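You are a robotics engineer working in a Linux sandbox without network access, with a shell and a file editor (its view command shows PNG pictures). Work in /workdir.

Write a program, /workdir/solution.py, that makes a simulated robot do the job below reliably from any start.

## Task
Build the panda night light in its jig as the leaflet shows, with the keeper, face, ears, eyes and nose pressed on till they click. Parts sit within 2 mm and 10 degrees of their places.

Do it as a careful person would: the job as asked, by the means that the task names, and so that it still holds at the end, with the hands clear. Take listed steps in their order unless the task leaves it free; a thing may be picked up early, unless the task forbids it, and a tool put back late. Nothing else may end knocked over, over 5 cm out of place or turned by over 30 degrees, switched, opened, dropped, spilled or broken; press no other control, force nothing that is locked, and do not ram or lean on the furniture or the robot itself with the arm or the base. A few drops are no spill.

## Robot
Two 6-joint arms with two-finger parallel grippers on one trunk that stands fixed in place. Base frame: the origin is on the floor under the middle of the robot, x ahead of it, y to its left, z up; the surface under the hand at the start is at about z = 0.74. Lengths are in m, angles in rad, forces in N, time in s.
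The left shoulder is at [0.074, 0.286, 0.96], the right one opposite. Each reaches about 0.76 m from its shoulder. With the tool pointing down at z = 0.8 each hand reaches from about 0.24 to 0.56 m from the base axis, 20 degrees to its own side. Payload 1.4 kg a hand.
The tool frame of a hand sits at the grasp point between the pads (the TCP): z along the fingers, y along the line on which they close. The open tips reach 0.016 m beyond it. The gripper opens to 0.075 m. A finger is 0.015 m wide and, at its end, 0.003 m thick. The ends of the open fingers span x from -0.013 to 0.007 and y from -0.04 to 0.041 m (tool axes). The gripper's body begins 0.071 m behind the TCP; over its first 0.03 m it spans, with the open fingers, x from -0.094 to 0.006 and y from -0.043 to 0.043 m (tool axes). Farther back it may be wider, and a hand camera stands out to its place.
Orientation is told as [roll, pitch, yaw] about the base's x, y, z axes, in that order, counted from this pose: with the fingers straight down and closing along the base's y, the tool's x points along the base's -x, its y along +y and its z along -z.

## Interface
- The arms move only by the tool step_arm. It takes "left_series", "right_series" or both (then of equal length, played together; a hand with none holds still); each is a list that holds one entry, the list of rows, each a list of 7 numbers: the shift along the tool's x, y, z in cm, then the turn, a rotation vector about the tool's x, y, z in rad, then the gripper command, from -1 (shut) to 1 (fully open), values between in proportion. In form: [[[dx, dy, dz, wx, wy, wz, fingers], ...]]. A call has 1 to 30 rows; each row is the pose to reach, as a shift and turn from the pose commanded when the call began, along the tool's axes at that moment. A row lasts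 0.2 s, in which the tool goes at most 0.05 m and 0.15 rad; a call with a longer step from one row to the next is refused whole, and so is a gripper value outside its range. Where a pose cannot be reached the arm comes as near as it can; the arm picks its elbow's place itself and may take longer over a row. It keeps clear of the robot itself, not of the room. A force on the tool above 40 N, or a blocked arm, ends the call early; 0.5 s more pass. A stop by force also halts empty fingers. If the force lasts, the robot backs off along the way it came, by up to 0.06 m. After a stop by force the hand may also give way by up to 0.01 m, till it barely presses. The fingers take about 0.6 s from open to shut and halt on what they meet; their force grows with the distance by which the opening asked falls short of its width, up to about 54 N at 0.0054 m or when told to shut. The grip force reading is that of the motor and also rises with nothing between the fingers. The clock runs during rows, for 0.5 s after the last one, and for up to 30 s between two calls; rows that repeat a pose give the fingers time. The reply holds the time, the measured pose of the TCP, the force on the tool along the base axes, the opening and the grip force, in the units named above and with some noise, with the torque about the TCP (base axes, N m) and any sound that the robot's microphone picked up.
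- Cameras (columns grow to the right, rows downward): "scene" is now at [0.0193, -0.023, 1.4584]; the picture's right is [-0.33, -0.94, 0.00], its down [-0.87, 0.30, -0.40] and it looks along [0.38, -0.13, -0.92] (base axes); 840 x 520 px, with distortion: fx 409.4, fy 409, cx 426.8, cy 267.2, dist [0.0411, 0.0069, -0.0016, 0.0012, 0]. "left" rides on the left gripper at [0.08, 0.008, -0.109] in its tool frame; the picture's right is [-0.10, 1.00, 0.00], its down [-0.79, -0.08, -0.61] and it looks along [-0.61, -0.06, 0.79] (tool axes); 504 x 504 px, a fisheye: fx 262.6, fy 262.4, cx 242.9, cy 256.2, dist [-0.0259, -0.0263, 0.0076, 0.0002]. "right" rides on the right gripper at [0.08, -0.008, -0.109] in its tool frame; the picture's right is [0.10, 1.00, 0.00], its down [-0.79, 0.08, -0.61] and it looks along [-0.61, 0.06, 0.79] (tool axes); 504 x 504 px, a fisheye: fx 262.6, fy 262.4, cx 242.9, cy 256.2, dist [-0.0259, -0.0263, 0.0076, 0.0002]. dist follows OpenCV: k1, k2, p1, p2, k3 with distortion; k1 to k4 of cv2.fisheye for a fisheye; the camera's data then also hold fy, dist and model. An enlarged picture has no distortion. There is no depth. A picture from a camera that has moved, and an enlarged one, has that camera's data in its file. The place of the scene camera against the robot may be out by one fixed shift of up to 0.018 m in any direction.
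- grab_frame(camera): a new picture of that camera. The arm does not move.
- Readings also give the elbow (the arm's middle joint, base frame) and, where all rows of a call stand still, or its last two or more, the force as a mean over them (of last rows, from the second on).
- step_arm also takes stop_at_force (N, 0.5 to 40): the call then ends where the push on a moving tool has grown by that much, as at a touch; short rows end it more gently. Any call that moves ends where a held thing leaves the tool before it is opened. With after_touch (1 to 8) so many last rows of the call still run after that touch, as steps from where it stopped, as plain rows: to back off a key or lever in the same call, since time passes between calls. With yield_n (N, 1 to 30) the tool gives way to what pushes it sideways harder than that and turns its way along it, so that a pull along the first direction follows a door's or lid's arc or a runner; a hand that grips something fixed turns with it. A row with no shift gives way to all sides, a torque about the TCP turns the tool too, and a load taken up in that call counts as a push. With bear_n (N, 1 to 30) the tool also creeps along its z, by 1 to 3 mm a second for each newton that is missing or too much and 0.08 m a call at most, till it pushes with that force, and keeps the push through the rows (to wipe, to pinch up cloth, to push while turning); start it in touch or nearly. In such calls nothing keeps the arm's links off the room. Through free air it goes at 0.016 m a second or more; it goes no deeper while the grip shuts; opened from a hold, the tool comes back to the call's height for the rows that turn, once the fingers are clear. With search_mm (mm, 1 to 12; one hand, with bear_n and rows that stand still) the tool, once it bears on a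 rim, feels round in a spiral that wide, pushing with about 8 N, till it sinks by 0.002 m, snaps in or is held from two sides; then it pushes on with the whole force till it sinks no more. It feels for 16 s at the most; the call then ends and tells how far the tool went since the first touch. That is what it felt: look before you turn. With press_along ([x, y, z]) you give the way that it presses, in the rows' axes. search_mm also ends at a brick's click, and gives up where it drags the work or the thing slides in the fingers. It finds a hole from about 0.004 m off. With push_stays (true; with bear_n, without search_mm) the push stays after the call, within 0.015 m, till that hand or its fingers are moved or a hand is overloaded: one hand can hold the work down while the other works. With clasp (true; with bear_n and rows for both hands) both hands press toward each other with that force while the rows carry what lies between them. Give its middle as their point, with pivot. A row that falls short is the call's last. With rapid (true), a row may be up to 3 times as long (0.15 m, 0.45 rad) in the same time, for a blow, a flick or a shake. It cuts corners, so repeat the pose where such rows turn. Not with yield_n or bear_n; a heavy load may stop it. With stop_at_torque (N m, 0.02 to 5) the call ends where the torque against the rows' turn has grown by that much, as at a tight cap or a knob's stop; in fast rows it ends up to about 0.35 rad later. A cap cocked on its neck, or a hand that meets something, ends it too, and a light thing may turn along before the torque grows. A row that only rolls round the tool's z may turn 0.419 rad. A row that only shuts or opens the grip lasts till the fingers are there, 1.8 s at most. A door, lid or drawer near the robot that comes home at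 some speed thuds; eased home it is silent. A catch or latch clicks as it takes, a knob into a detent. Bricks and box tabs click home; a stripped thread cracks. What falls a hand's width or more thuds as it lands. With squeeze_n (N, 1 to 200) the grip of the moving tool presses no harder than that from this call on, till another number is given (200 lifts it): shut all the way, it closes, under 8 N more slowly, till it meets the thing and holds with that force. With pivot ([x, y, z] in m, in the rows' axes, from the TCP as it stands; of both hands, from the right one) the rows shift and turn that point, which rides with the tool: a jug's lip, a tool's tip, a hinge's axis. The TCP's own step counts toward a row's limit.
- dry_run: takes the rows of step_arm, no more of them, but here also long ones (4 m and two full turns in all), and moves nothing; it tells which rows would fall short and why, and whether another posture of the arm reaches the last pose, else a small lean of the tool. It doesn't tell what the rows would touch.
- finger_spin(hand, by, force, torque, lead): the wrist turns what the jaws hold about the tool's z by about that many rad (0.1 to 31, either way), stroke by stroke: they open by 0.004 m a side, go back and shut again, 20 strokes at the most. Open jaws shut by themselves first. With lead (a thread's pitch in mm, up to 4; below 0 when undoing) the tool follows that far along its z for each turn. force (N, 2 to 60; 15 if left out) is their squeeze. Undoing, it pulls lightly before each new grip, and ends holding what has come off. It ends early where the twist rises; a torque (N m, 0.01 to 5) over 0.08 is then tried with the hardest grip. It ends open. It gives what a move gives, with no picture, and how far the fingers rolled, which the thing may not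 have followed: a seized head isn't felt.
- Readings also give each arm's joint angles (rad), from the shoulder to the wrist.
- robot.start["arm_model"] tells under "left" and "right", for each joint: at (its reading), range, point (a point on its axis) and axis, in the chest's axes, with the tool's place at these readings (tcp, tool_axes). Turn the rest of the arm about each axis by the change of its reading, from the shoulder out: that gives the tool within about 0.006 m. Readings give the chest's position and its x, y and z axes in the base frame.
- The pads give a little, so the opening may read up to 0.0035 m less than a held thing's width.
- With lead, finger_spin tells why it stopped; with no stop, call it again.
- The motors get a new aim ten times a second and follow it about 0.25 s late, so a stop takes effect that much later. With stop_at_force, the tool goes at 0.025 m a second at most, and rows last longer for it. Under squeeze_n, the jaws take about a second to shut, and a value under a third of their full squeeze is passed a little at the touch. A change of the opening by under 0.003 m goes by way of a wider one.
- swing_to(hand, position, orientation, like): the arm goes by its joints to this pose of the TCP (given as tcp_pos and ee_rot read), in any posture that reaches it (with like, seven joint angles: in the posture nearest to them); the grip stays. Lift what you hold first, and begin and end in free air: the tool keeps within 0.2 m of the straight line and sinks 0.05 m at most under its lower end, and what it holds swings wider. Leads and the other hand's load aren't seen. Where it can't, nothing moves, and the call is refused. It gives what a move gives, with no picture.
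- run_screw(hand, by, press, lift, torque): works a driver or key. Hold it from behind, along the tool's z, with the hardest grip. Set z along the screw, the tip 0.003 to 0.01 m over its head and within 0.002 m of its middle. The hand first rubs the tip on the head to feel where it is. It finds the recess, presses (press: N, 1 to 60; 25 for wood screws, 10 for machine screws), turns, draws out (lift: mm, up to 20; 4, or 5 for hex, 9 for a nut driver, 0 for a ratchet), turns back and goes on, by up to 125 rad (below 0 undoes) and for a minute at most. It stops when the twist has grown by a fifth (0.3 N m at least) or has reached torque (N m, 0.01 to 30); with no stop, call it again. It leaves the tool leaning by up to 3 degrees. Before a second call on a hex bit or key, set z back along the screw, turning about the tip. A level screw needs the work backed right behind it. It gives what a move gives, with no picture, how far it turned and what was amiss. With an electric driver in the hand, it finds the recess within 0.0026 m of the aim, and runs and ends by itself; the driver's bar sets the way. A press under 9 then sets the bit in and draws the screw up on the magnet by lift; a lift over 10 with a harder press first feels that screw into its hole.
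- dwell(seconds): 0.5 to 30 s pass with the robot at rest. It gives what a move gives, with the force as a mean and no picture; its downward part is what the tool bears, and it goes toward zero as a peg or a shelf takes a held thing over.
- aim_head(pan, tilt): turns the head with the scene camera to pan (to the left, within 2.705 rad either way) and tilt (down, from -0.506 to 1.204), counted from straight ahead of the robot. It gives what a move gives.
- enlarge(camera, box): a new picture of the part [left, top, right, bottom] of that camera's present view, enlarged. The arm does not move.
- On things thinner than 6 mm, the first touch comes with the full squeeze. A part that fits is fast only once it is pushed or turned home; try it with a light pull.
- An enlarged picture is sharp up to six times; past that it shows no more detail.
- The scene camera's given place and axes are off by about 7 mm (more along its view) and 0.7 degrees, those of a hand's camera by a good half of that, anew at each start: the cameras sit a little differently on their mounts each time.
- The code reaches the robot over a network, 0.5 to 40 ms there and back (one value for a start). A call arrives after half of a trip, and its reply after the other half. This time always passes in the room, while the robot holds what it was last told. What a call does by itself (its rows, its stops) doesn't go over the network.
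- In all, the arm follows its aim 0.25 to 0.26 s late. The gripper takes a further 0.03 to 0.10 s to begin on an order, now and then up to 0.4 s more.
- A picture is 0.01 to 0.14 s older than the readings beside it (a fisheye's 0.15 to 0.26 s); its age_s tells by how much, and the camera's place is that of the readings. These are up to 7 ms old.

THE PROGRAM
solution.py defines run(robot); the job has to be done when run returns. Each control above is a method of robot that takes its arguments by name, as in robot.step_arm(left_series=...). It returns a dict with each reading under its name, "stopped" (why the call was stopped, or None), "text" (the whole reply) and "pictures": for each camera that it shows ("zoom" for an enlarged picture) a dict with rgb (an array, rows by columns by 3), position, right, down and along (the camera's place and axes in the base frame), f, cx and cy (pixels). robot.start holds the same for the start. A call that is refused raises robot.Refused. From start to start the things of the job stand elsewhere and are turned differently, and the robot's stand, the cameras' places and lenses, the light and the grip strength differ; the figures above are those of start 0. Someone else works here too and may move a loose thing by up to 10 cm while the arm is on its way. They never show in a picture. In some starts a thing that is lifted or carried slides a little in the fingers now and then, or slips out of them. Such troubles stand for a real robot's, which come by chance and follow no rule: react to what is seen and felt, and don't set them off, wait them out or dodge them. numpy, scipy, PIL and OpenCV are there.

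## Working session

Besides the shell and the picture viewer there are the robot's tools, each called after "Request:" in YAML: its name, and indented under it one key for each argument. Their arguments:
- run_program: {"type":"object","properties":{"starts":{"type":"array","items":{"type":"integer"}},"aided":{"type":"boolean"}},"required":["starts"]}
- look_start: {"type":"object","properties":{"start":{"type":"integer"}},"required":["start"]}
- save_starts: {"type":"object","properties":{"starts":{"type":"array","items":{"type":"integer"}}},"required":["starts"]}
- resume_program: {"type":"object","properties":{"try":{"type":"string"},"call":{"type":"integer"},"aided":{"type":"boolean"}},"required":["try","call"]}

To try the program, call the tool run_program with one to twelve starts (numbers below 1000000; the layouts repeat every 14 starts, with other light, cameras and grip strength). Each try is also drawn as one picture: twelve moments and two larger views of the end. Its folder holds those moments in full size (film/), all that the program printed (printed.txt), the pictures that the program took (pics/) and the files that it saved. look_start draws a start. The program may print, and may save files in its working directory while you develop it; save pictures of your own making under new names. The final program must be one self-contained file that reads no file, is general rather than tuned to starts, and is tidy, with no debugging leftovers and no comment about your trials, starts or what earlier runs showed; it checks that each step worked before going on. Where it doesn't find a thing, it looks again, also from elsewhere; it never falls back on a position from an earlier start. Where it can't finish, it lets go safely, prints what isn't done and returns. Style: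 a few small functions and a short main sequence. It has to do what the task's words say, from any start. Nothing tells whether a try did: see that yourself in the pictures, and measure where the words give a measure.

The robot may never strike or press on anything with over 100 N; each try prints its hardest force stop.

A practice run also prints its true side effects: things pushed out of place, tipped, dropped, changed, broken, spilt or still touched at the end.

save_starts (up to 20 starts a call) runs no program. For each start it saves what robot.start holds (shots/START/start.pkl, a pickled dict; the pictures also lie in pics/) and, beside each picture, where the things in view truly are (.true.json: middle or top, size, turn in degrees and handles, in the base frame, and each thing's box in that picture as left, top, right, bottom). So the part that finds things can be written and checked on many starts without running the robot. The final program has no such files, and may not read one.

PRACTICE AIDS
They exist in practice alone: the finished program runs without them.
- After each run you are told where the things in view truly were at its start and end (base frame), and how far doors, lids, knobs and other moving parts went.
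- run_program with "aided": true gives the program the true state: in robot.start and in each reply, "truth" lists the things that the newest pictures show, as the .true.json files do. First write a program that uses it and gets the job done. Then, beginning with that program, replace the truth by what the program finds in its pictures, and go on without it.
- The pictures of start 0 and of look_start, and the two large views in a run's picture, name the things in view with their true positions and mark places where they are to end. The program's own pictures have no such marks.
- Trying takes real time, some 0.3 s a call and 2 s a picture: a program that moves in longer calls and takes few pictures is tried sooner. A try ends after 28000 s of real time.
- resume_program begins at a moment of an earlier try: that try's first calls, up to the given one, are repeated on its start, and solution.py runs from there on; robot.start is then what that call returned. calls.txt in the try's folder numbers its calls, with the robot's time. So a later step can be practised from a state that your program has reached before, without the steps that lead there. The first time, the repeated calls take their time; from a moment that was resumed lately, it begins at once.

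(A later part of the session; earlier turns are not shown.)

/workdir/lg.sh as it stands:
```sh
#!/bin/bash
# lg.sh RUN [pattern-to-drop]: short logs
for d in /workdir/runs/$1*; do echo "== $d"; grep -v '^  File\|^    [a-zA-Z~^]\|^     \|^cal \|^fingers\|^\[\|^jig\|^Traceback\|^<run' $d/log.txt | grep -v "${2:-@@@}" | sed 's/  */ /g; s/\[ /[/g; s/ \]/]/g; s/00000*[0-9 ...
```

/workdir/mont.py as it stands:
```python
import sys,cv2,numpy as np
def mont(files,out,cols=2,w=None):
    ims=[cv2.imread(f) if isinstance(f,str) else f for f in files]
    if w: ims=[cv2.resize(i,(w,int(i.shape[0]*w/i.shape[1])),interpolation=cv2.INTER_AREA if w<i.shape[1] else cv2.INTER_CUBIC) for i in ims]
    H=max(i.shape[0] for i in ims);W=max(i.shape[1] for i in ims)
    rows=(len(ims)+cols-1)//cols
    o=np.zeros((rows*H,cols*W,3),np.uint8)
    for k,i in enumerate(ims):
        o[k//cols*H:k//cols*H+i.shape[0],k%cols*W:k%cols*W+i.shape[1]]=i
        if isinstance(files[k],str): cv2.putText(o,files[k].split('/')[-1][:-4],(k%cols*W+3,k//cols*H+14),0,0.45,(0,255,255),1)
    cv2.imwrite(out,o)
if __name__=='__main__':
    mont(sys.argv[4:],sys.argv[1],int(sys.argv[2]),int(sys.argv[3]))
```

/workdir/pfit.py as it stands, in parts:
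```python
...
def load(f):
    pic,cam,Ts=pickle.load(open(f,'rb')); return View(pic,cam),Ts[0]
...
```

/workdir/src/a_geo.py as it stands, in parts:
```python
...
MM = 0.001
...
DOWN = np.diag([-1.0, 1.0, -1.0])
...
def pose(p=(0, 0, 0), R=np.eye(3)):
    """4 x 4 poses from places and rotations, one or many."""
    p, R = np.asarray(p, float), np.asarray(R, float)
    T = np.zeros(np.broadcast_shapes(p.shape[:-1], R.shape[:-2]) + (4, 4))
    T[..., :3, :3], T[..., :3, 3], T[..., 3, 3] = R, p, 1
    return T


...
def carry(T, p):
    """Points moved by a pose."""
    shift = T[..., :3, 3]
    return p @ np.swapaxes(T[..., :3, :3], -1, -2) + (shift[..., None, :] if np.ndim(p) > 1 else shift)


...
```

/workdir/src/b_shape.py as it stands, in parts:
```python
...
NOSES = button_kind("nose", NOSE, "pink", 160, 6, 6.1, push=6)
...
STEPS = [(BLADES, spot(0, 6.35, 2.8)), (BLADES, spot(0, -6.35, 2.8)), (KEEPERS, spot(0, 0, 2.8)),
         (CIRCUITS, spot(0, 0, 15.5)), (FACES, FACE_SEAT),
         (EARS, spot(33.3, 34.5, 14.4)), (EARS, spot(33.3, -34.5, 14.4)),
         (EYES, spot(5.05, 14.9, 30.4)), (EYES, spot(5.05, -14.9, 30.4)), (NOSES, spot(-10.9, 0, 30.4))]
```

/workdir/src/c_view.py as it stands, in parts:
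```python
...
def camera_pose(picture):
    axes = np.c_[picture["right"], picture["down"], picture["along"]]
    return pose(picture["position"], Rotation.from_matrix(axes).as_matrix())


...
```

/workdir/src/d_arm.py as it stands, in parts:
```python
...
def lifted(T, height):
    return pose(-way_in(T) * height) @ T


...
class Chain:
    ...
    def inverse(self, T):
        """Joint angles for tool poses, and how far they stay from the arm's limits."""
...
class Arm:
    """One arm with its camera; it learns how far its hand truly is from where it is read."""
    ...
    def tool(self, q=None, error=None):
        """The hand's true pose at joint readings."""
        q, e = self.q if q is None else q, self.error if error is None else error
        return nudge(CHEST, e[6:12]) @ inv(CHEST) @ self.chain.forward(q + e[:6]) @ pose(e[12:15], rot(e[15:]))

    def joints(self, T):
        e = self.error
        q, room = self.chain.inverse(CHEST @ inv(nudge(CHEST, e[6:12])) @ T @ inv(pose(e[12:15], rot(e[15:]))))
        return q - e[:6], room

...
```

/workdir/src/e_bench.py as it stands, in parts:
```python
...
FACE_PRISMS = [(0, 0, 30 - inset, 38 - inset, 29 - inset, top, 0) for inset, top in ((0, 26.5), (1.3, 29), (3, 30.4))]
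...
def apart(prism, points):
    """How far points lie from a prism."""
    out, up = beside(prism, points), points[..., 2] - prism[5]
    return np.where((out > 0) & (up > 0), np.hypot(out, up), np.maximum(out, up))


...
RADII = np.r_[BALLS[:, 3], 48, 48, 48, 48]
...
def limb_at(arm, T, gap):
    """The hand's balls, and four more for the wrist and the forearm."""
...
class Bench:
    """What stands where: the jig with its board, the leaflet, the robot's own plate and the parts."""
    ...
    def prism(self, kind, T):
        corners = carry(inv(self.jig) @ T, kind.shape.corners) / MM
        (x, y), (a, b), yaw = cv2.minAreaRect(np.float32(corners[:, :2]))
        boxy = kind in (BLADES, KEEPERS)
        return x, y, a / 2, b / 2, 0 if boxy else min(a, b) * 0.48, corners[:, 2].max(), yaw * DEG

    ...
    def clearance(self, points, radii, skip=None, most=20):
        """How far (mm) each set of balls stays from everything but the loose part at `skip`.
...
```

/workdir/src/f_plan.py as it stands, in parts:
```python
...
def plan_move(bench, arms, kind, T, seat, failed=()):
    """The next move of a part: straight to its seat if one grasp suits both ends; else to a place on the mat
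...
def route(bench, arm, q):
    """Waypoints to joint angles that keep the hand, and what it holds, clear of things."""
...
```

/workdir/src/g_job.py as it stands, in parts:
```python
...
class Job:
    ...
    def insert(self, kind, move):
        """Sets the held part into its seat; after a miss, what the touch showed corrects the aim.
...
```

```bash
cd /workdir && cat > l2.sh <<'E'
#!/bin/bash
# l2.sh RUN [drop]: one line per plan
./lg.sh $1 "${2:-^seen\|^  held\|^  gap\|^  sight}" | sed 's/ grip \[[^]]*\]//; s/^ pick \([0-9.]*\) \[\([^ ]* [^ ]* [^ ]*\)[^]]*\]/pick \1 [\2]/; s/^ sits \([0-9.]*\) \[\([^ ]* [^ ]* [^ ]*\)[^]]*\]/sits \1 [\2]/; s/\(press [0-9.]*\) z .*/\1/; s/text [0-9.]* heard: //; s/ shift \[0. 0. 0.\]//; s/\(\.[0-9]\)[0-9]\([] ]\)/\1\2/g' | cut -c1-110 | tr '\n' ';' | sed 's/;PLAN/\nPLAN/g; s/lean //g; s/endtilt //g; s/; */;/g; s/;==/\n==/g'; echo
E
chmod +x l2.sh; sed -i 's/; s\/\\(\\.\[0-9\]\\)\[0-9\]\\(\[\] \]\\)\/\\1\\2\/g//' l2.sh; ./l2.sh 028_start22; ./l2.sh 028_start40
```

```text
== /workdir/runs/028_start22;inspect blade 0.82 [8.32 136.11 -1.08] tilt 0
PLAN blade 2.2 right seat [15. 15.] 0.01 0 t 126.7;pick 0.83 [1.05 0.64 0.27] 0.026;left [-0.41 -0.13 -0.67];PECK 0 depth 1.6 -0.0;press 8.5;PECK 1 depth 12.7 17.7 shift [-1.36 -0.39 -0.33];sits 0.72 [-0.16 -0.45 -0.4];DONE blade 0 222.3;inspect blade 0.8 [8.25 98.71 -0.97] tilt 0
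PLAN blade 2.1 right seat [0.26 0.26] 0.01 0 t 228.4;pick 0.84 [2.83 -2.41 -0.22] 0.026;left [-0.42 -0.2 -0.77];PECK 0 depth 1.9 0.5;press 8.5;PECK 1 depth 12.4 17.4 shift [-1.13 0.1 -0.97];sits 0.74 [-0.12 -0.61 -0.31];DONE blade 0 320.4;inspect keeper 0.96 [86.53 215.25 -32.62] tilt 0
PLAN keeper 4.5 left seat [15.07 15.] 0.017 0 t 334.8;pick 0.87 [-2.41 4.54 -0.7] 0.0205;left [-0.01 -0.57 0.54];snap;PECK 0 depth 10.2 9.7;DONE keeper 1 387.1;inspect circuit board 1.06 [-73.85 130.23 -11.67] tilt 1
PLAN circuit board 1.1 left seat [0.83 0.26] 0.0131 0 t 403.0;pick 1.0 [1.09 4.37 -0.39] 0.0291;left [0.25 0.51 -0.1];press 7.0;PECK 0 depth 5.7 5.2;sits 1.06 [-0.98 0.43 1.36];DONE circuit board 0 478.1;inspect face 1.03 [-94.86 32.69 -21.16] tilt 0
PLAN face 1.7 right seat [7.83 7.5] 0.06 0 t 488.8;pick 1.03 [-1.2 1.12 1.15] 0.067;left [0.69 -0.04 -0.13];snap;press 10.0;PECK 0 depth 4.8 4.7;DONE face 1 554.1;inspect ear 0.82 [31.02 -118.92 -14.3] tilt 0
PLAN ear 0.4 right seat [0.27 0.26] 0.022 0 t 565.3;pick 0.95 [-0.69 0.15 0.14] 0.038;left [-0.52 -0.31 0.05];PECK 0 depth 4.1 3.2 shift [0.16 0.21 -0.38];sits 0.91 [0.7 -0.94 -0.08];thumb right [-0.07 -0.08 -0.99] [-1.68 -0.38 1.54 0.36 0.3 1.3];snap;left [-0.08 -0.58 -3.42];DONE ear 1 670.2;inspect ear 0.89 [-151. -215.12 -25.62] tilt 0
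PLAN ear 1.6 right seat [22.34 22.5] 0.022 0 t 680.4;pick 0.87 [0.17 -3.05 0.25] 0.028;left [-1.62 0.06 -0.82];PECK 0 depth 2.3 3.5 shift [0.11 -0.05 -0.52];sits 0.91 [-0.08 -0.53 0.02];thumb right [-0.07 0.08 -0.99] [-2.11 0.55 0.86 0.06 -0.26 -0.82];snap;left [-1.19 0.1 -4.25];DONE ear 1 779.5;inspect eye 0.99 [-19.22 -180.94 -14.32] tilt 0
PLAN eye 1.6 right seat [7.41 7.5] 0.016 0 t 789.6;pick 1.05 [-0.44 -0.89 -0.4] 0.032;left [-0.45 0.16 0.4];press 6.0;PECK 0 depth 2.1 1.1;snap;press 6.5;PECK 1 depth 5.1 5.4 shift [-0.7 -1.59 -1.11];DONE eye 1 865.7;inspect eye 1.04 [78.58 -4.93 -25.78] tilt 0
PLAN eye 2.0 right seat [0.26 0.26] 0.016 0 t 877.9;pick 1.02 [0.02 -0.93 -0.14] 0.025;left [0.16 -0.25 -0.31];snap;PECK 0 depth 5.4 4.2;DONE eye 1 937.9;inspect nose 0.77 [-29.31 193.44 -13.89] tilt 90
PLAN nose 12.5 left mat [14.89 19.99] 0.012 55 t 949.6;pick 0.44 [-6.42 8.46 -0.23] 0.021;left [-0.19 -0.28 -0.58];inspect nose 0.86 [-94.51 34.18 -14.29] tilt 90
PLAN nose 12.5 left mat [15.18 19.99] 0.012 55 t 1020.8;pick 0.79 [-3.85 2.3 -0.29] 0.019;left [0.03 1.14 -0.46];inspect nose 0.84 [-100.21 42.6 -13.91] tilt 90
PLAN nose 12.5 left mat [14.94 19.99] 0.012 55 t 1085.7;pick 0.78 [-2.38 -1.28 -0.35] 0.021;left [0.41 0.1 -0.];inspect nose 0.84 [-98.08 40.91 -13.82] tilt 90
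PLAN nose 12.5 left mat [14.95 19.99] 0.012 55 t 1165.8;pick 0.8 [-2.86 -1.18 -0.12] 0.019;left [-0.37 0.2 0.23];inspect nose 0.85 [-102.62 40.48 -13.93] tilt 90
PLAN nose 12.5 left mat [14.95 19.99] 0.012 55 t 1243.6;pick 0.79 [-1.32 -0.19 -0.53] 0.021;left [-0.02 -0.28 -0.33];inspect nose 0.84 [-95.73 41.85 -13.89] tilt 90
PLAN nose 12.5 left mat [14.95 19.99] 0.012 55 t 1324.8;pick 0.81 [-2.11 -1.52 -0.24] 0.021;left [-0.45 -0.14 -0.23];inspect nose 0.84 [-100.69 43.2 -13.85] tilt 90
PLAN nose 12.5 left mat [14.98 19.99] 0.012 55 t 1402.1;pick 0.79 [-2.16 -0.82 -0.42] 0.021;left [-0.55 1.05 -0.32];inspect nose 0.84 [-98.23 41.61 -13.93] tilt 90
PLAN nose 12.5 left mat [14.92 19.99] 0.012 55 t 1481.6;pick 0.8 [-2.29 -0.68 -0.34] 0.021;left [-0.92 0.31 0.03];inspect nose 0.84 [-99.56 41.57 -13.82] tilt 90
PLAN nose 12.5 left mat [14.92 19.99] 0.012 55 t 1565.1;pick 0.8 [-2.17 -0.84 -0.28] 0.019;left [0. -0.46 0.87];thud;text 1616.1 stopped in row 6 (left hand): the held thing left the tool;the commanded pose is now the measure;TROUBLE the left arm was held up;TROUBLE the nose is not to be found;TROUBLE the nose is not to be found;TROUBLE the nose is not to be found;GAVE UP the nose is not in;
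== /workdir/runs/028_start40;inspect blade 0.76 [9.56 133.94 -0.62] tilt 0
PLAN blade 10.8 left seat [37.5 37.5] 0.0058 0 t 131.8;pick 0.66 [-0.81 3.19 0.66] 0.0108;left [-1.78 -0.68 -0.58];PECK 0 depth 0.5 -0.3;PECK 1 depth 0.9 -0.2 shift [-3.21 3.17 -0.12];PECK 2 depth 0.5 -0.5 shift [-2.42 3.09 -0.33];PECK 3 depth 0.6 -0.5 shift [-2.36 2.96 -0.25];PECK 4 depth 0.8 -0.1 shift [-2.43 2.83 -0.22];press 10.5;PECK 5 depth 11.4 17.6 shift [-3.59 2.45 0.06];sits 0.78 [-0.13 0.28 -0.27];DONE blade 0 256.4;inspect blade 0.78 [9.39 95.19 -0.97] tilt 0
PLAN blade 11.2 right seat [37.5 37.5] 0.0058 0 t 269.1;pick 0.69 [2.33 2.78 0.92] 0.0218;left [0.07 -0.32 0.95];press 8.0;PECK 0 depth 11.5 18.1;sits 0.78 [0.56 -0.45 -0.17];DONE blade 0 356.6;inspect keeper 1.02 [-55.71 206.83 -20.34] tilt 0
PLAN keeper 11.1 left mat [15.22 15.] 0.017 30 t 370.7;pick 0.97 [-6.24 2.76 0.01] 0.024;left [-1.01 -0.55 1.6];inspect keeper 1.03 [-102.17 19.63 -18.52] tilt 0
PLAN keeper 2.5 right seat [14.76 15.] 0.017 0 t 363.4;pick 1.02 [1.97 -4.16 0.63] 0.029;left [-0.16 0.53 0.39];snap;press 10.0;PECK 0 depth 8.5 8.9;DONE keeper 1 506.0;inspect circuit board 1.07 [-71.29 131.27 -11.82] tilt 0
PLAN circuit board 2.8 right seat [22.73 22.5] 0.0131 0 t 512.1;pick 0.99 [1.29 -1.73 1.37] 0.0251;left [-1.32 0.47 -0.38];press 7.0;PECK 0 depth 5.1 4.5;sits 0.99 [-0.14 0.39 0.06];DONE circuit board 0 583.3;inspect face 0.94 [23.35 -186.17 -20.42] tilt 0
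PLAN face 11.0 right mat [14.87 15.] 0.06 0 t 597.6;pick 0.95 [-0.74 -0.02 -0.09] 0.075;left [-0.18 0.73 0.14];inspect face 1.01 [-100.67 20.76 -20.32] tilt 0
PLAN face 2.3 right seat [15.02 15.] 0.06 0 t 648.3;pick 1.03 [-1.69 3. 0.81] 0.065;left [-0.26 0.36 -0.62];snap;press 10.0;PECK 0 depth 4.4 4.0;DONE face 1 716.7;inspect ear 0.86 [-86.34 -164.3 -14.42] tilt 0
PLAN ear 9.1 right seat [29.9 30.] 0.022 0 t 727.7;pick 0.81 [0.09 0.36 -0.15] 0.028;left [-0.1 0.92 -0.9];PECK 0 depth 4.8 3.8 shift [0.12 0.08 -0.08];sits 0.98 [-0.81 0.47 0.09];thumb left [0.4 -0.51 -0.76] [-2.1 -1.47 0.49 -0.06 -0.07 1.87];left [-3.38 1.42 -5.94];snap;press 10;DONE ear 1 827.1;inspect ear 0.88 [-67. 72.17 -14.56] tilt 0
PLAN ear 9.3 right seat [22.25 22.5] 0.022 0 t 867.4;pick 0.87 [-0.95 2.64 0.75] 0.038;left [-0.24 -0.64 -0.67];PECK 0 depth 0.4 1.4 shift [0.77 -0.18 -0.61];PECK 1 depth 2.7 3.5 shift [1.45 -0.15 -1.05];PECK 2 depth 4.2 5.6 shift [1.45 -0.15 -1.05];sits 0.99 [0.97 0.78 0.89];thumb right [0.3 0.41 -0.86] [-3.16 -0.52 0.26 0.06 0.29 -2.51];left [-2.34 1.42 -6.19];snap;press 10;DONE ear 1 992.1;inspect eye 1.06 [-162.24 -135.53 -26.21] tilt 0
PLAN eye 4.1 right seat [22.37 22.5] 0.016 0 t 1003.4;pick 1.03 [-0.66 0.27 -0.06] 0.032;left [0.17 0.05 -0.14];snap;press 6.0;PECK 0 depth 5.0 5.0;pop;sits 1.04 [0.23 0.79 0.73];thumb right [0.33 0.09 -0.94] [0.09 0.8 1.98 0.61 -0.66 -0.87];left [-0.84 -0.75 -5.28];snap;press 10;DONE eye 1 1101.8;inspect eye 0.4 [-153.11 -72.32 -9.12] tilt 45;inspect eye 0.03 [-122.85 -96.44 -14.6] tilt 54;inspect ear 0.0 [-193.28 25.29 -21.93] tilt 68;inspect eye 0.96 [-53.89 -21.98 -14.05] tilt 0
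PLAN eye 7.9 right seat [30.01 30.] 0.016 0 t 1188.0;pick 0.89 [0.21 -2.57 0.39] 0.021;left [-0.74 0.22 -0.49];press 6.0;PECK 0 depth 3.8 3.3;sits 1.04 [0.44 0.89 0.35];thumb right [0.33 0.09 -0.94] [0.3 -0.11 0.89 0.19 0.1 -1.94];snap;left [-1.42 -1.29 -5.33];DONE eye 1 1288.6;inspect nose 0.85 [96.66 -11.36 -26.14] tilt 0
PLAN nose 16.6 right mat [37.53 37.5] 0.012 0 t 1301.5;pick 0.83 [1.29 -1.25 -0.01] 0.024;left [0.79 0.27 -0.12];text 1356.8 stopped in row 12 (right hand): the held thing left the tool;the commanded pose is now the measu;TROUBLE the right arm was held up;inspect nose 0.91 [-125.39 57.38 -12.02] tilt 180
PLAN nose 29.9 left mat [52.53 30.] 0.012 97 t 1179.0;pick 0.88 [-0.27 -0.11 0.1] 0.028;left [-0.98 0.42 -0.4];inspect nose 0.9 [-94.46 39.44 -13.83] tilt 90
PLAN nose 13.3 right mat [7.4 27.49] 0.012 55 t 1398.0;pick 0.87 [-1.76 0.7 -0.] 0.021;left [-0.34 0.26 0.09];inspect nose 0.8 [-97.13 13.68 -13.61] tilt 90
PLAN nose 13.1 right mat [22.54 12.49] 0.012 55 t 1547.0;pick 0.97 [-2.08 0.24 -0.42] 0.019;left [0.48 0.81 -0.53];inspect nose 0.81 [-95.39 10.87 -13.48] tilt 90
PLAN nose 13.1 right mat [22.53 12.49] 0.012 55 t 1615.1;pick 0.98 [-2.32 -0.04 -0.5] 0.019;left [-0.22 0.33 0.07];inspect nose 0.83 [-98.88 13.9 -13.58] tilt 90
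PLAN nose 13.1 right mat [22.56 12.49] 0.012 55 t 1678.0;pick 0.97 [-0.7 -1.9 0.32] 0.019;left [-0.16 -0.39 -0.09];inspect nose 0.83 [-100.22 12.94 -13.51] tilt 90
PLAN nose 13.1 right mat [22.55 12.49] 0.012 55 t 1743.2;pick 0.98 [-2.39 0.06 -0.6] 0.019;left [0.12 -0.39 -0.01];inspect nose 0.83 [-96.35 8.33 -13.54] tilt 90
PLAN nose 13.1 right mat [22.57 12.49] 0.012 55 t 1810.4;pick 0.97 [-1.2 -2. 0.33] 0.019;left [-0.59 -0.17 0.28];inspect nose 0.82 [-97.28 10.43 -13.51] tilt 90
PLAN nose 13.1 right mat [22.51 12.49] 0.012 55 t 1872.8;
```

```bash
cd /workdir/runs/028_start40 && ls film; ls *.jpg | tail -42 | tr '\n' ' '; grep -n 'text\|^seen' log.txt | tail -12 | cut -c1-200; tail -5 calls.txt | cut -c1-200; cat printed.txt | head
```

```text
00_0s.png
01_60s.png
02_111s.png
03_192s.png
04_303s.png
05_433s.png
06_672s.png
07_880s.png
08_1087s.png
09_1345s.png
10_1577s.png
11_1904s.png
v048_sight.jpg v049_sight.jpg v050_sight.jpg v051_sits.jpg v052_thumb.jpg v053_pressed.jpg v054_inspect.jpg v055_pick.jpg v056_sight.jpg v057_sits.jpg v058_thumb.jpg v059_pressed.jpg v060_scan.jpg v061_inspect.jpg v062_inspect.jpg v063_scan.jpg v064_inspect.jpg v065_scan.jpg v066_inspect.jpg v067_pick.jpg v068_sight.jpg v069_sight.jpg v070_sits.jpg v071_thumb.jpg v072_pressed.jpg v073_inspect.jpg v074_pick.jpg v075_inspect.jpg v076_pick.jpg v077_inspect.jpg v078_pick.jpg v079_inspect.jpg v080_pick.jpg v081_inspect.jpg v082_pick.jpg v083_inspect.jpg v084_pick.jpg v085_inspect.jpg v086_pick.jpg v087_inspect.jpg v088_pick.jpg v089_inspect.jpg 162:seen pink[99, -12]167 black[-159, -136]240
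170:   text 1059.2 heard: snap
173:   text 1061.2 heard: pop
177:   text 1099.6 heard: snap
180:seen pink[99, -12]167
181:seen black[-133, -84]666
184:seen black[-176, 17]457
186:seen black[-86, -233]47 black[23, -38]171 black[-54, -22]229 black[-35, -233]281
200:   text 1286.8 heard: snap
203:seen pink[99, -12]167
209:   text 1356.8 stopped in row 12 (right hand): the held thing left the tool; the commanded pose is now the measured one
211:seen pink[-124, 56]149
604 1885.4 s step_arm
605 1889.7 s step_arm
606 1894.4 s step_arm
607 1899.2 s step_arm
608 1903.9 s step_arm
lution.py", line 547, in note
    TRACE(self)
    ~~~~~^^^^^^
  File "solution.py", line 1518, in TRACE
    if r['time'] > CAP: raise TimeUp()
                        ^^^^^^^^^^^^^^
<run_path>.TimeUp

not in: []
```

View /workdir/runs/028_start40/film.png

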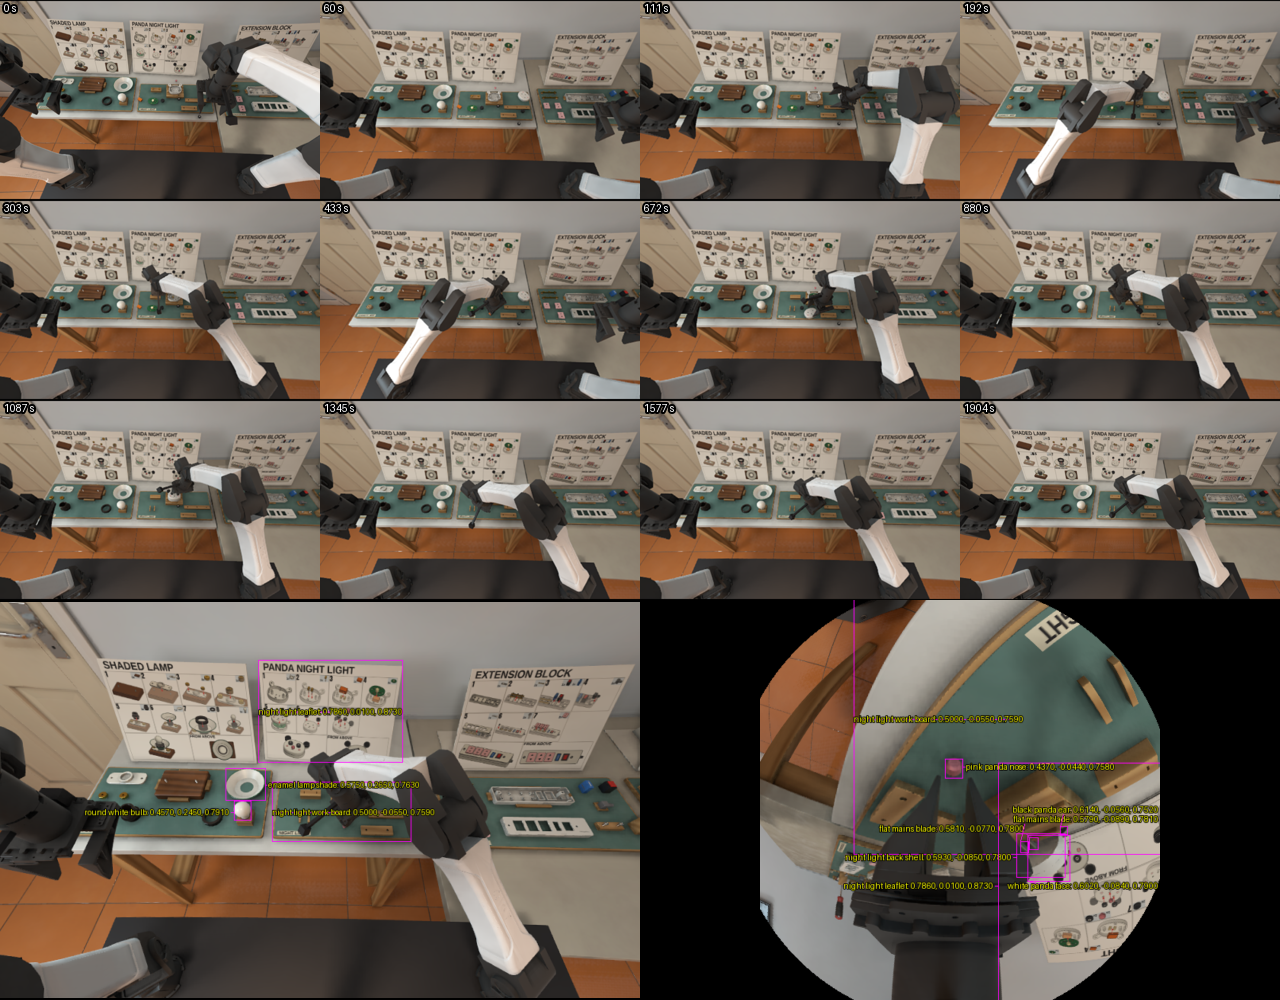

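```bash
cd /workdir/runs/028_start40 && ls pics | grep -v json | tail -24 | tr '\n' ' '; f=$(ls pics/*.png | tail -19 | head -4); python3 - <<'E'
import sys; sys.path.insert(0,'/workdir')
from mont import mont
import glob,cv2
p=sorted(glob.glob('pics/*.png'))[-20:]
mont(p[:6]+['film/09_1345s.png','film/10_1577s.png','v073_inspect.jpg'],'/workdir/m.png',3,600)
E
```

```text
476_zoom.png 481_zoom.png 486_zoom.png 492_zoom.png 494_zoom.png 498_zoom.png 500_zoom.png 506_zoom.png 521_zoom.png 523_zoom.png 531_zoom.png 546_zoom.png 554_zoom.png 569_zoom.png 573_zoom.png 589_zoom.png 594_zoom.png 608_zoom.png 613_zoom.png 626_zoom.png 633_zoom.png 646_zoom.png 651_zoom.png 665_zoom.png 
```

View /workdir/m.png

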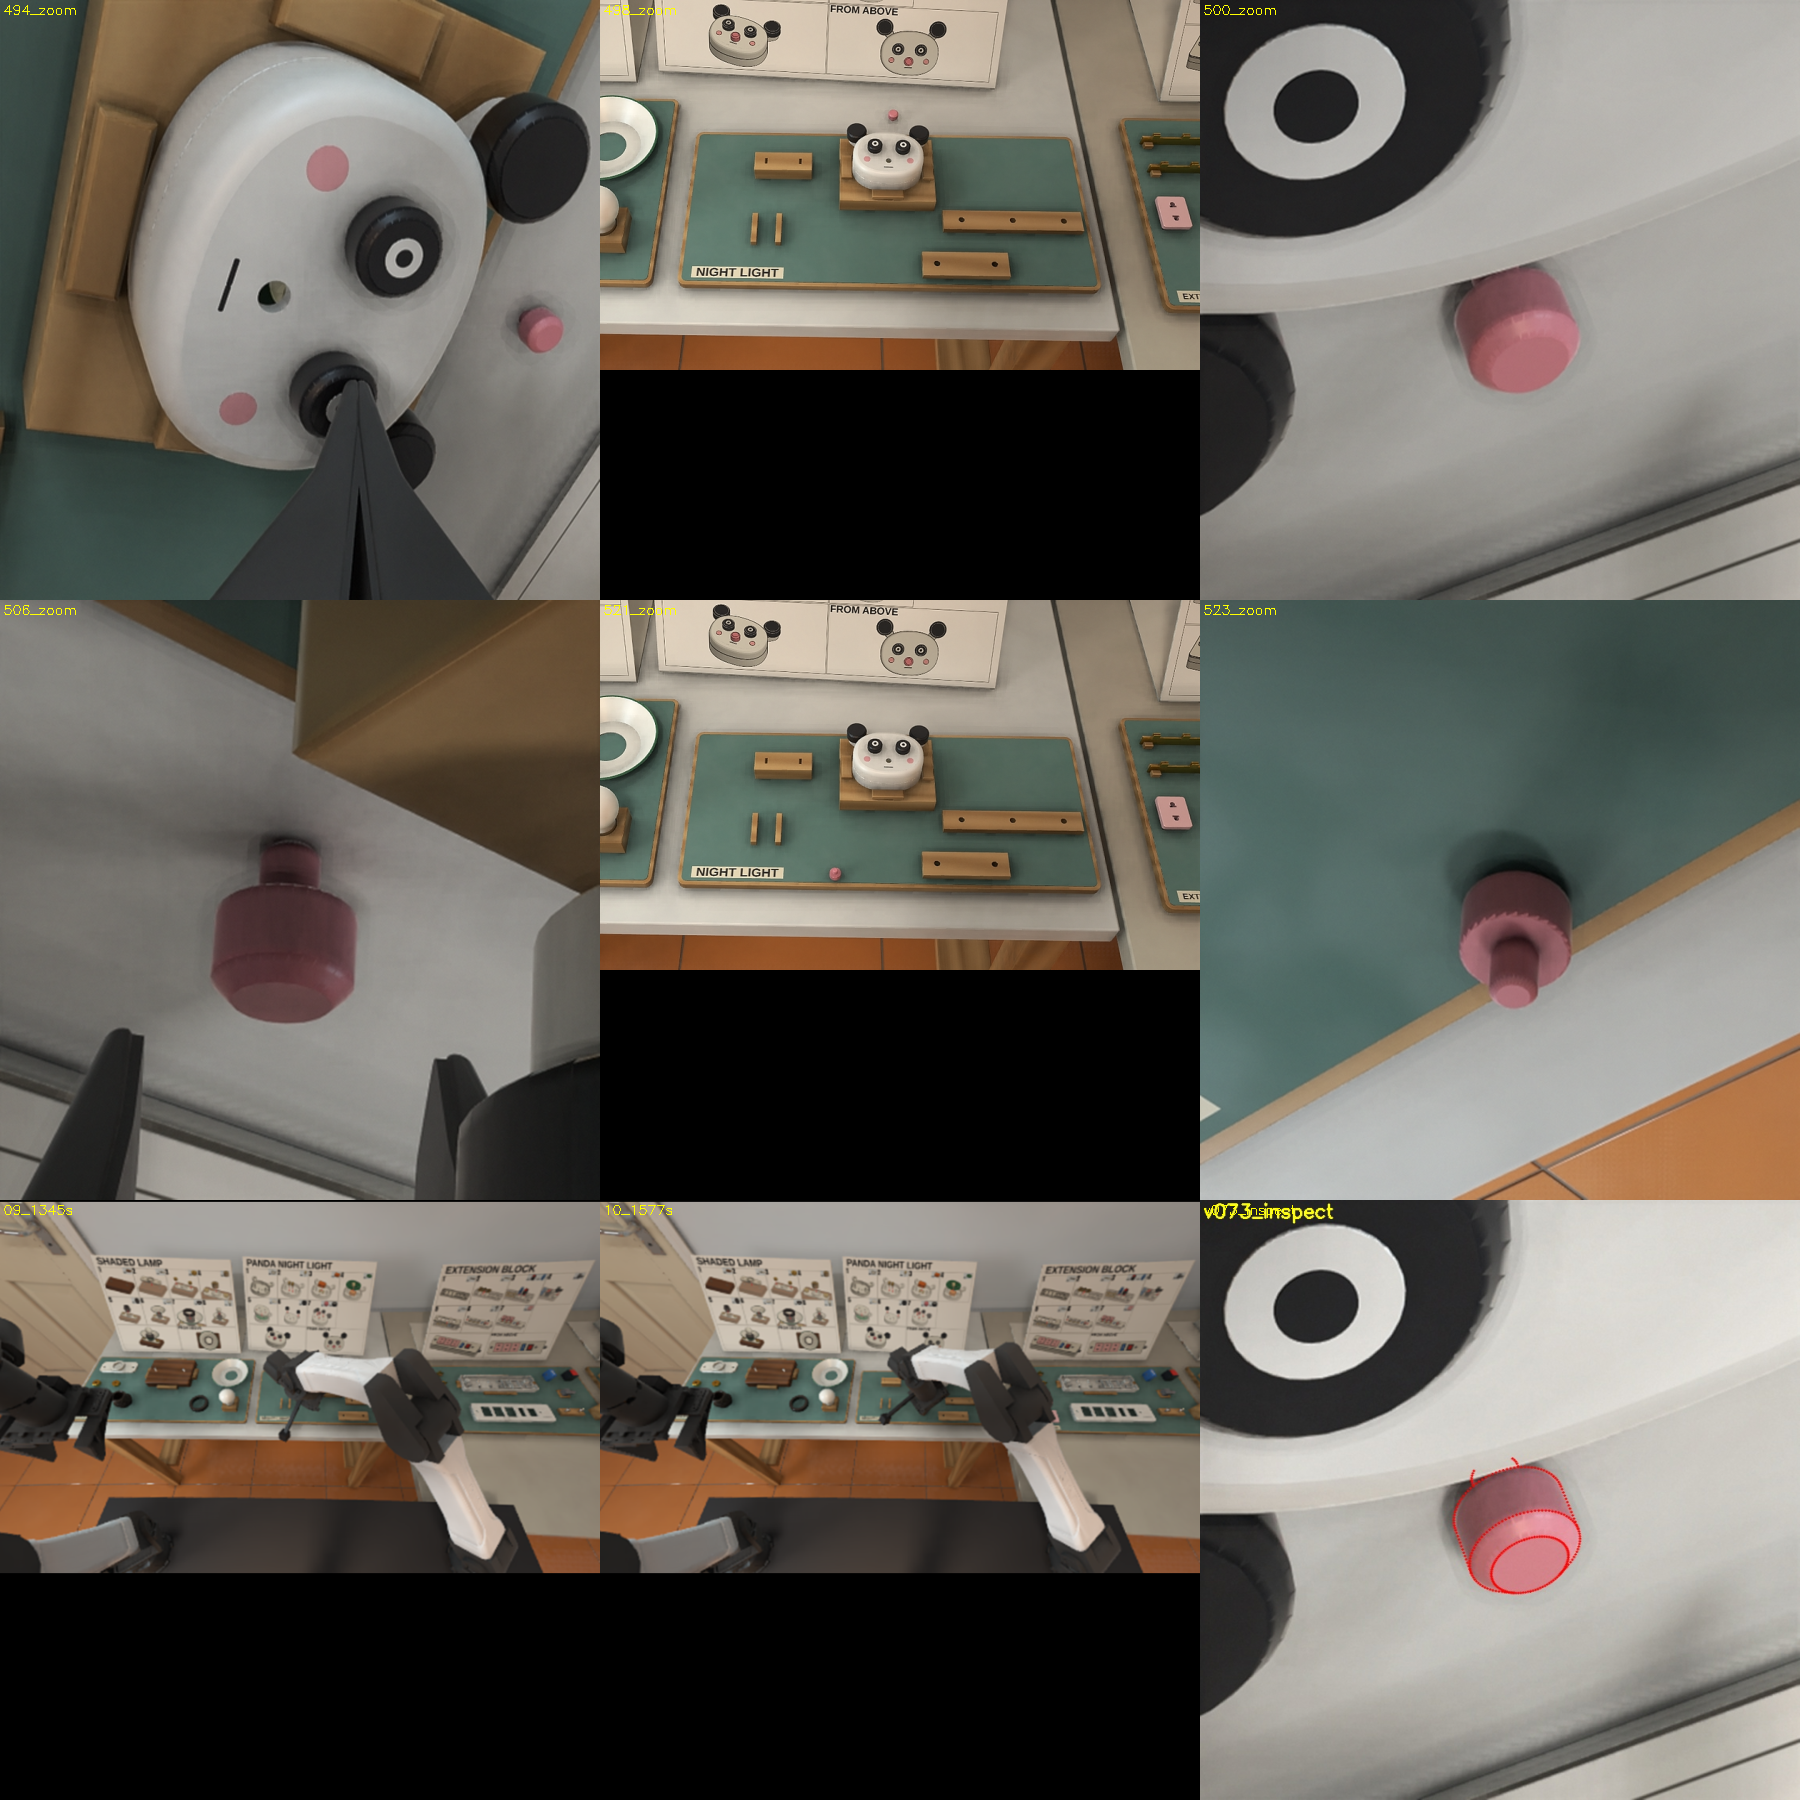

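```bash
cd /workdir && cat > t25.py <<'E'
from t8 import *
def state(run,k):
    s=pickle.load(open(f'runs/{run}/state{k}.pkl','rb'))
    class R: start=pickle.load(open(f'shots/0/start.pkl','rb'))
    arms=[Arm(R,side) for side in('left','right')]
    for arm,d in zip(arms,s['arms']): vars(arm).update(d)
    B=Bench(s['jig'],s['leaflet']); B.plate=s['plate']; B.built=[(kind,s['jig']@place) for kind,place in STEPS[:k]]
    return B,arms
if __name__=='__main__':
  B,arms=state('028_start40',9)
  for f in sorted(glob.glob('runs/028_start40/v0[78]*.pkl'))[3:12]:
    pic,cam,Ts=pickle.load(open(f,'rb'))
    a=min(arms,key=lambda a:abs(a.lens['f']-0)*0+norm(a.tool(a.chain.inverse(camera_pose(pic)@inv(a.told_mount))[0])@a.mount-cam))
    H=cam@inv(a.mount); L=inv(B.jig)@H
    balls=limb_at(a,H[None],.02); cl=np.array([B.clearance(balls[:,[i]],RADII[[i]],None,60)[0] for i in range(len(RADII))])
    hd=(apart(FACE_PRISMS[0],carry(inv(B.jig),balls[0])/MM)-RADII); i=hd.argmin()
    print(f[-16:-4],a.side,L[:3,3]/MM,'z',L[:3,2],'x',L[:3,0],'head',hd.min().round(),i-len(RADII))
E
python3 t25.py; sed -n '470,530p' runs/028_start40/calls.txt | awk '{printf "%s:%s:%s ", $1,$2,substr($4,1,2)}'
```

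```text
v073_inspect right [ 79.51 -21.91  23.91] z [ 0.47  0.13 -0.87] x [-0.82  0.44 -0.37] head 34.0 -41
40/v074_pick right [ 91.53 -15.51   1.51] z [ 0.51  0.33 -0.79] x [-0.66 -0.44 -0.61] head 17.0 -8
v075_inspect right [-117.82   43.14   36.58] z [-0.27  0.25 -0.93] x [ 0.66 -0.65 -0.37] head 60.0 -11
40/v076_pick left [-130.28   69.58   11.11] z [ 0.22 -0.76 -0.61] x [-0.17  0.58 -0.79] head 95.0 -86
v077_inspect left [-102.12   49.9    38.13] z [ 0.28 -0.27 -0.92] x [-0.68  0.62 -0.38] head 62.0 -62
40/v078_pick right [-97.29  33.77  14.65] z [ 0.06  0.11 -0.99] x [-0.47 -0.87 -0.13] head 50.0 -39
v079_inspect right [-112.96    5.42   21.39] z [ 0.34  0.1  -0.94] x [-0.9  -0.24 -0.35] head 56.0 -43
40/v080_pick right [-100.21   20.09   13.46] z [ 0.19 -0.33 -0.92] x [-0.48  0.79 -0.38] head 47.0 -44
v081_inspect right [-111.96    5.82   22.38] z [ 0.34  0.1  -0.94] x [-0.9  -0.25 -0.35] head 56.0 -43
470:1403.3:st 471:1407.2:st 472:1411.6:st 473:1415.9:st 474:1416.0:en 475:1420.5:st 476:1421.4:st 477:1423.3:st 478:1425.2:st 479:1431.8:st 480:1432.5:st 481:1436.4:st 482:1440.8:st 483:1445.1:st 484:1449.5:st 485:1450.4:st 486:1451.5:st 487:1453.4:st 488:1458.6:st 489:1458.7:en 490:1478.3:st 491:1479.0:sw 492:1485.8:st 493:1490.1:st 494:1494.8:st 495:1499.6:st 496:1499.6:en 497:1504.4:st 498:1505.3:st 499:1507.2:st 500:1509.0:st 501:1514.5:st 502:1518.8:st 503:1523.7:st 504:1528.4:st 505:1533.2:st 506:1537.9:st 507:1538.8:st 508:1540.1:st 509:1542.0:st 510:1547.0:st 511:1547.0:en 512:1563.0:st 513:1567.4:st 514:1572.1:st 515:1572.1:en 516:1576.8:st 517:1577.8:st 518:1579.5:st 519:1581.4:st 520:1584.3:st 521:1588.7:st 522:1593.2:st 523:1597.5:st 524:1601.9:st 525:1606.2:st 526:1607.1:st 527:1608.5:st 528:1610.4:st 529:1615.1:st 530:1615.2:en 
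```

```bash
cd /workdir/runs/028_start40 && python3 - <<'E'
import sys; sys.path.insert(0,'/workdir')
from mont import mont
import glob,cv2
p=sorted(glob.glob('pics/*.png'))[-14:]
a=cv2.imread('film/10_1577s.png'); b=cv2.imread('film/11_1904s.png'); c=cv2.imread('film/09_1345s.png'); print(a.shape)
h,w=a.shape[:2]; cr=lambda i:i[int(h*.3):int(h*.7),int(w*.4):int(w*.66)]
mont(p[:7]+[cr(c),cr(a),cr(b)],'/workdir/m.png',5,360)
E
```

```text
(400, 640, 3)
```

View /workdir/m.png

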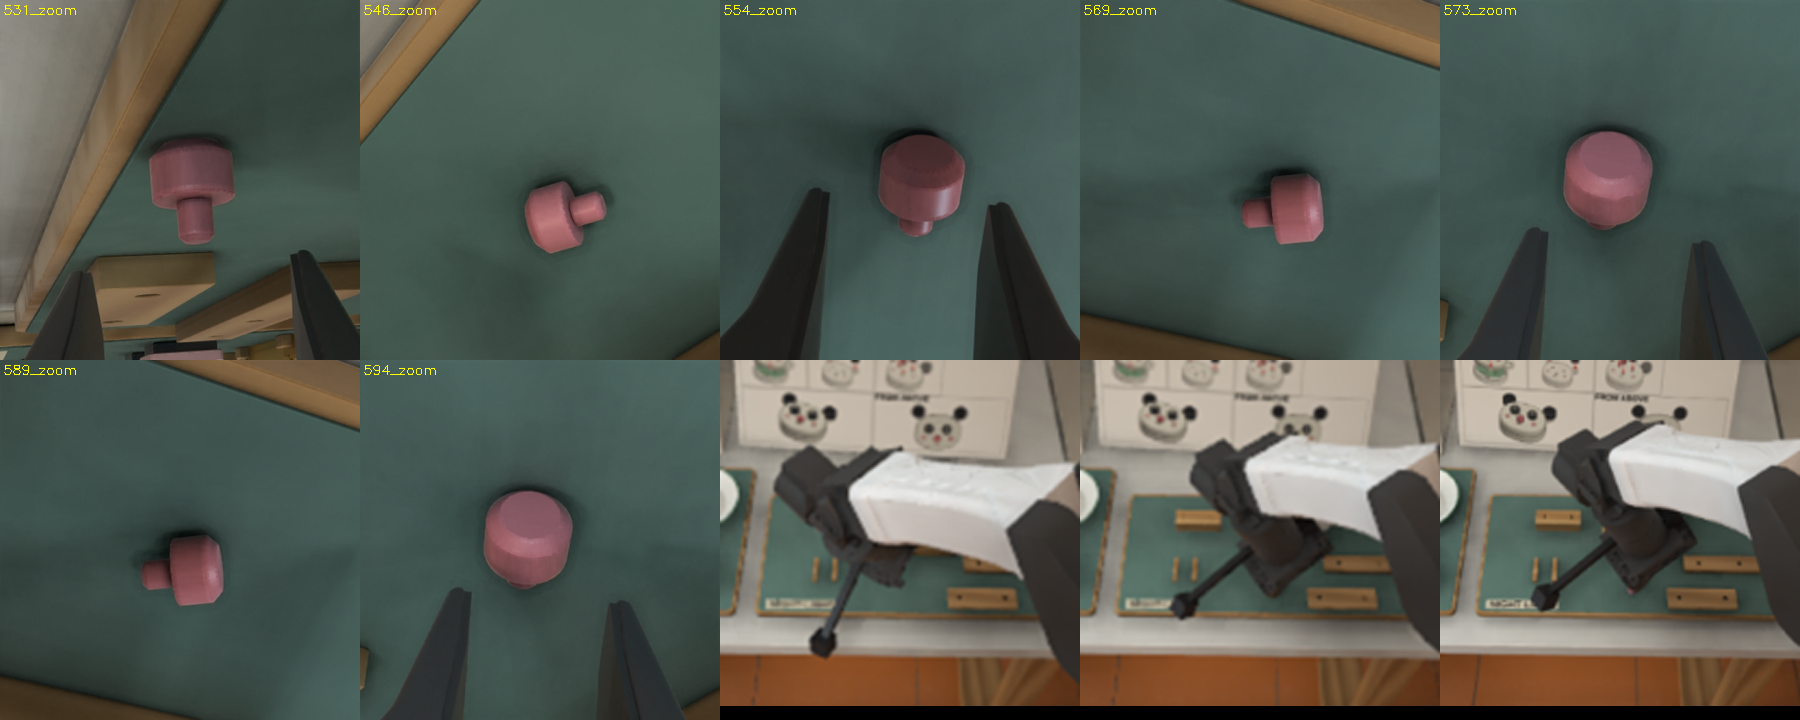

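```bash
cd /workdir && cat > t26.py <<'E'
from t25 import *
B,arms=state('028_start40',9)
fs=sorted(glob.glob('runs/028_start40/v0[78]*.pkl'))[3:]
def check(arm,q,tag):
    way=route(B,arm,q); pts=np.vstack([np.linspace(a,b,25) for a,b in zip([arm.aim,*way],way)]); T=arm.tool(pts)
    balls=limb_at(arm,T,arm.opening); loc=carry(inv(B.jig),balls.reshape(-1,3)).reshape(balls.shape)/MM
    hd=np.min([apart(p,loc) for p in FACE_PRISMS+[B.prism(*b) for b in B.built[5:]]],0)-RADII; k,i=np.unravel_index(hd.argmin(),hd.shape)
    print(tag,arm.side,'head %.0f at %d ball %d'%(hd.min(),k,i-len(RADII)),'all %.0f'%B.clearance(balls,RADII,None,40).min(),'lift %.0f'%((arm.tool(way[0])-arm.tool(arm.aim))[2,3]/MM),'dq',q-arm.aim)
    arm.aim=q
home=lambda arm:arm.chain.inverse(pose((0.2, 0.4 if arm.side == "left" else -0.4, 1.02), DOWN))[0]
for a in arms: a.aim=home(a)
def go(arm,q,tag):
    o=arms[arm is arms[0]]
    if norm(o.aim-home(o))>.01: check(o,home(o),'  retire')
    check(arm,q,tag)
for f in fs[:9]:
    if 'inspect' not in f: continue
    pic,cam,Ts=pickle.load(open(f,'rb'))
    a=min(arms,key=lambda a:norm(a.tool(a.chain.inverse(camera_pose(pic)@inv(a.told_mount))[0])@a.mount-cam))
    a.opening=.075; go(a,a.joints(cam@inv(a.mount))[0],f[-16:-4])
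    T=Ts[0]
    if '073' in f or '075' in f: B.loose=[B.prism(NOSES,T)]
    m=plan_move(B,arms,NOSES,T,B.jig@STEPS[9][1]); a=m.arm; a.opening=.021
    go(a,a.joints(lifted(m.hand,.045))[0],'  pick'); check(a,a.joints(m.hand)[0],'  down'); a.aim=a.joints(lifted(m.hand,.025))[0]
    h=m.end@inv(m.part)@m.hand; a.load=NOSES,inv(m.hand)@m.part
    go(a,a.joints(lifted(h,.035))[0],'  carry'); check(a,a.joints(h)[0],'  down'); a.load=None; a.aim=a.joints(lifted(h,.025))[0]; print('     ',(inv(B.jig)@h)[:3,3]/MM,h[:3,2],h[:3,0])
E
python3 t26.py
```

```text
v073_inspect right head 17 at 49 ball -47 all 17 lift -0 dq [ 0.84  1.4  -1.06 -0.84  0.03  1.21]
  pick right head 16 at 24 ball -47 all 16 lift -0 dq [ 0.02 -0.04  0.08 -0.18 -0.17 -0.94]
  down right head 6 at 74 ball -8 all 4 lift 15 dq [ 0.    0.07  0.04 -0.11  0.    0.  ]
  carry right head 23 at 0 ball -36 all 17 lift 102 dq [ 0.44 -0.32  0.45  0.39  0.78  1.55]
  down right head 59 at 74 ball -44 all 5 lift 15 dq [ 0.    0.06  0.03 -0.1   0.    0.  ]
      [-105.17   43.64    0.58] [ 0.49 -0.36 -0.79] [-0.64  0.47 -0.61]
v075_inspect right head 55 at 74 ball -11 all 30 lift 26 dq [-0.17  0.06 -0.22  0.35 -1.03 -3.12]
  retire right head 47 at 27 ball -83 all 39 lift 0 dq [-1.13 -1.15  0.71  0.36  0.38  1.29]
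  pick left head 93 at 74 ball -86 all 26 lift 15 dq [ 1.01  0.77  0.22 -1.7  -0.61 -0.06]
  down left head 92 at 62 ball -86 all 2 lift 15 dq [ 0.    0.14  0.01 -0.15  0.    0.  ]
  carry left head 56 at 74 ball -45 all 14 lift 28 dq [-0.1   0.52 -1.11  1.4   0.07  2.  ]
  down left head 39 at 74 ball -7 all 2 lift 15 dq [ 0.    0.07  0.01 -0.08 -0.    0.  ]
      [-96.52  46.25  -1.81] [-0.25 -0.43 -0.87] [-0.43 -0.75  0.5 ]
v077_inspect left head 28 at 0 ball -45 all 13 lift 30 dq [ 0.24 -0.35  0.42 -0.51  0.48 -1.54]
  retire left head 58 at 24 ball -62 all 40 lift -0 dq [-1.16 -1.02  0.46  0.91  0.07 -0.4 ]
  pick right head 51 at 48 ball -85 all 40 lift -0 dq [ 1.15  1.2  -0.83 -0.48 -0.06  0.03]
  down right head 43 at 74 ball -7 all 4 lift 15 dq [ 0.    0.06  0.07 -0.13  0.    0.  ]
  carry right head 26 at 74 ball -6 all 24 lift 25 dq [-0.32  0.    0.14  0.08 -0.41  1.76]
  down right head 9 at 74 ball -19 all 3 lift 15 dq [ 0.    0.07  0.02 -0.09 -0.    0.  ]
      [-97.78   6.29   0.62] [-0.23  0.4  -0.89] [-0.44  0.77  0.46]
v079_inspect right head 2 at 0 ball -38 all 2 lift 15 dq [ 0.28 -0.32  0.45 -0.57  0.58 -1.01]
  pick right head 55 at 74 ball -74 all 25 lift -0 dq [ 0.05  0.2  -0.48  0.67  0.28  1.37]
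  down right head 41 at 74 ball -38 all 3 lift 15 dq [ 0.    0.07  0.06 -0.13 -0.    0.  ]
  carry right head 37 at 74 ball -38 all 24 lift -0 dq [-0.25 -0.01  0.06 -0.07 -0.61 -0.26]
  down right head 17 at 74 ball -6 all 3 lift 15 dq [ 0.    0.06  0.03 -0.09 -0.    0.  ]
      [-98.44   7.39  -0.88] [-0.11  0.19 -0.98] [-0.49  0.85  0.22]
v081_inspect right head 12 at 0 ball -38 all 11 lift 0 dq [ 0.2  -0.23  0.37 -0.51  0.33 -1.12]
  pick right head 53 at 74 ball -74 all 26 lift -0 dq [ 0.04  0.2  -0.47  0.66  0.28  1.36]
  down right head 39 at 74 ball -38 all 3 lift 15 dq [ 0.    0.07  0.06 -0.13 -0.    0.  ]
  carry right head 37 at 74 ball -38 all 24 lift -0 dq [-0.24 -0.01  0.05 -0.06 -0.61 -0.24]
  down right head 17 at 74 ball -6 all 3 lift 15 dq [ 0.    0.06  0.03 -0.09 -0.    0.  ]
      [-98.44   7.39  -0.88] [-0.11  0.19 -0.98] [-0.49  0.85  0.22]
```

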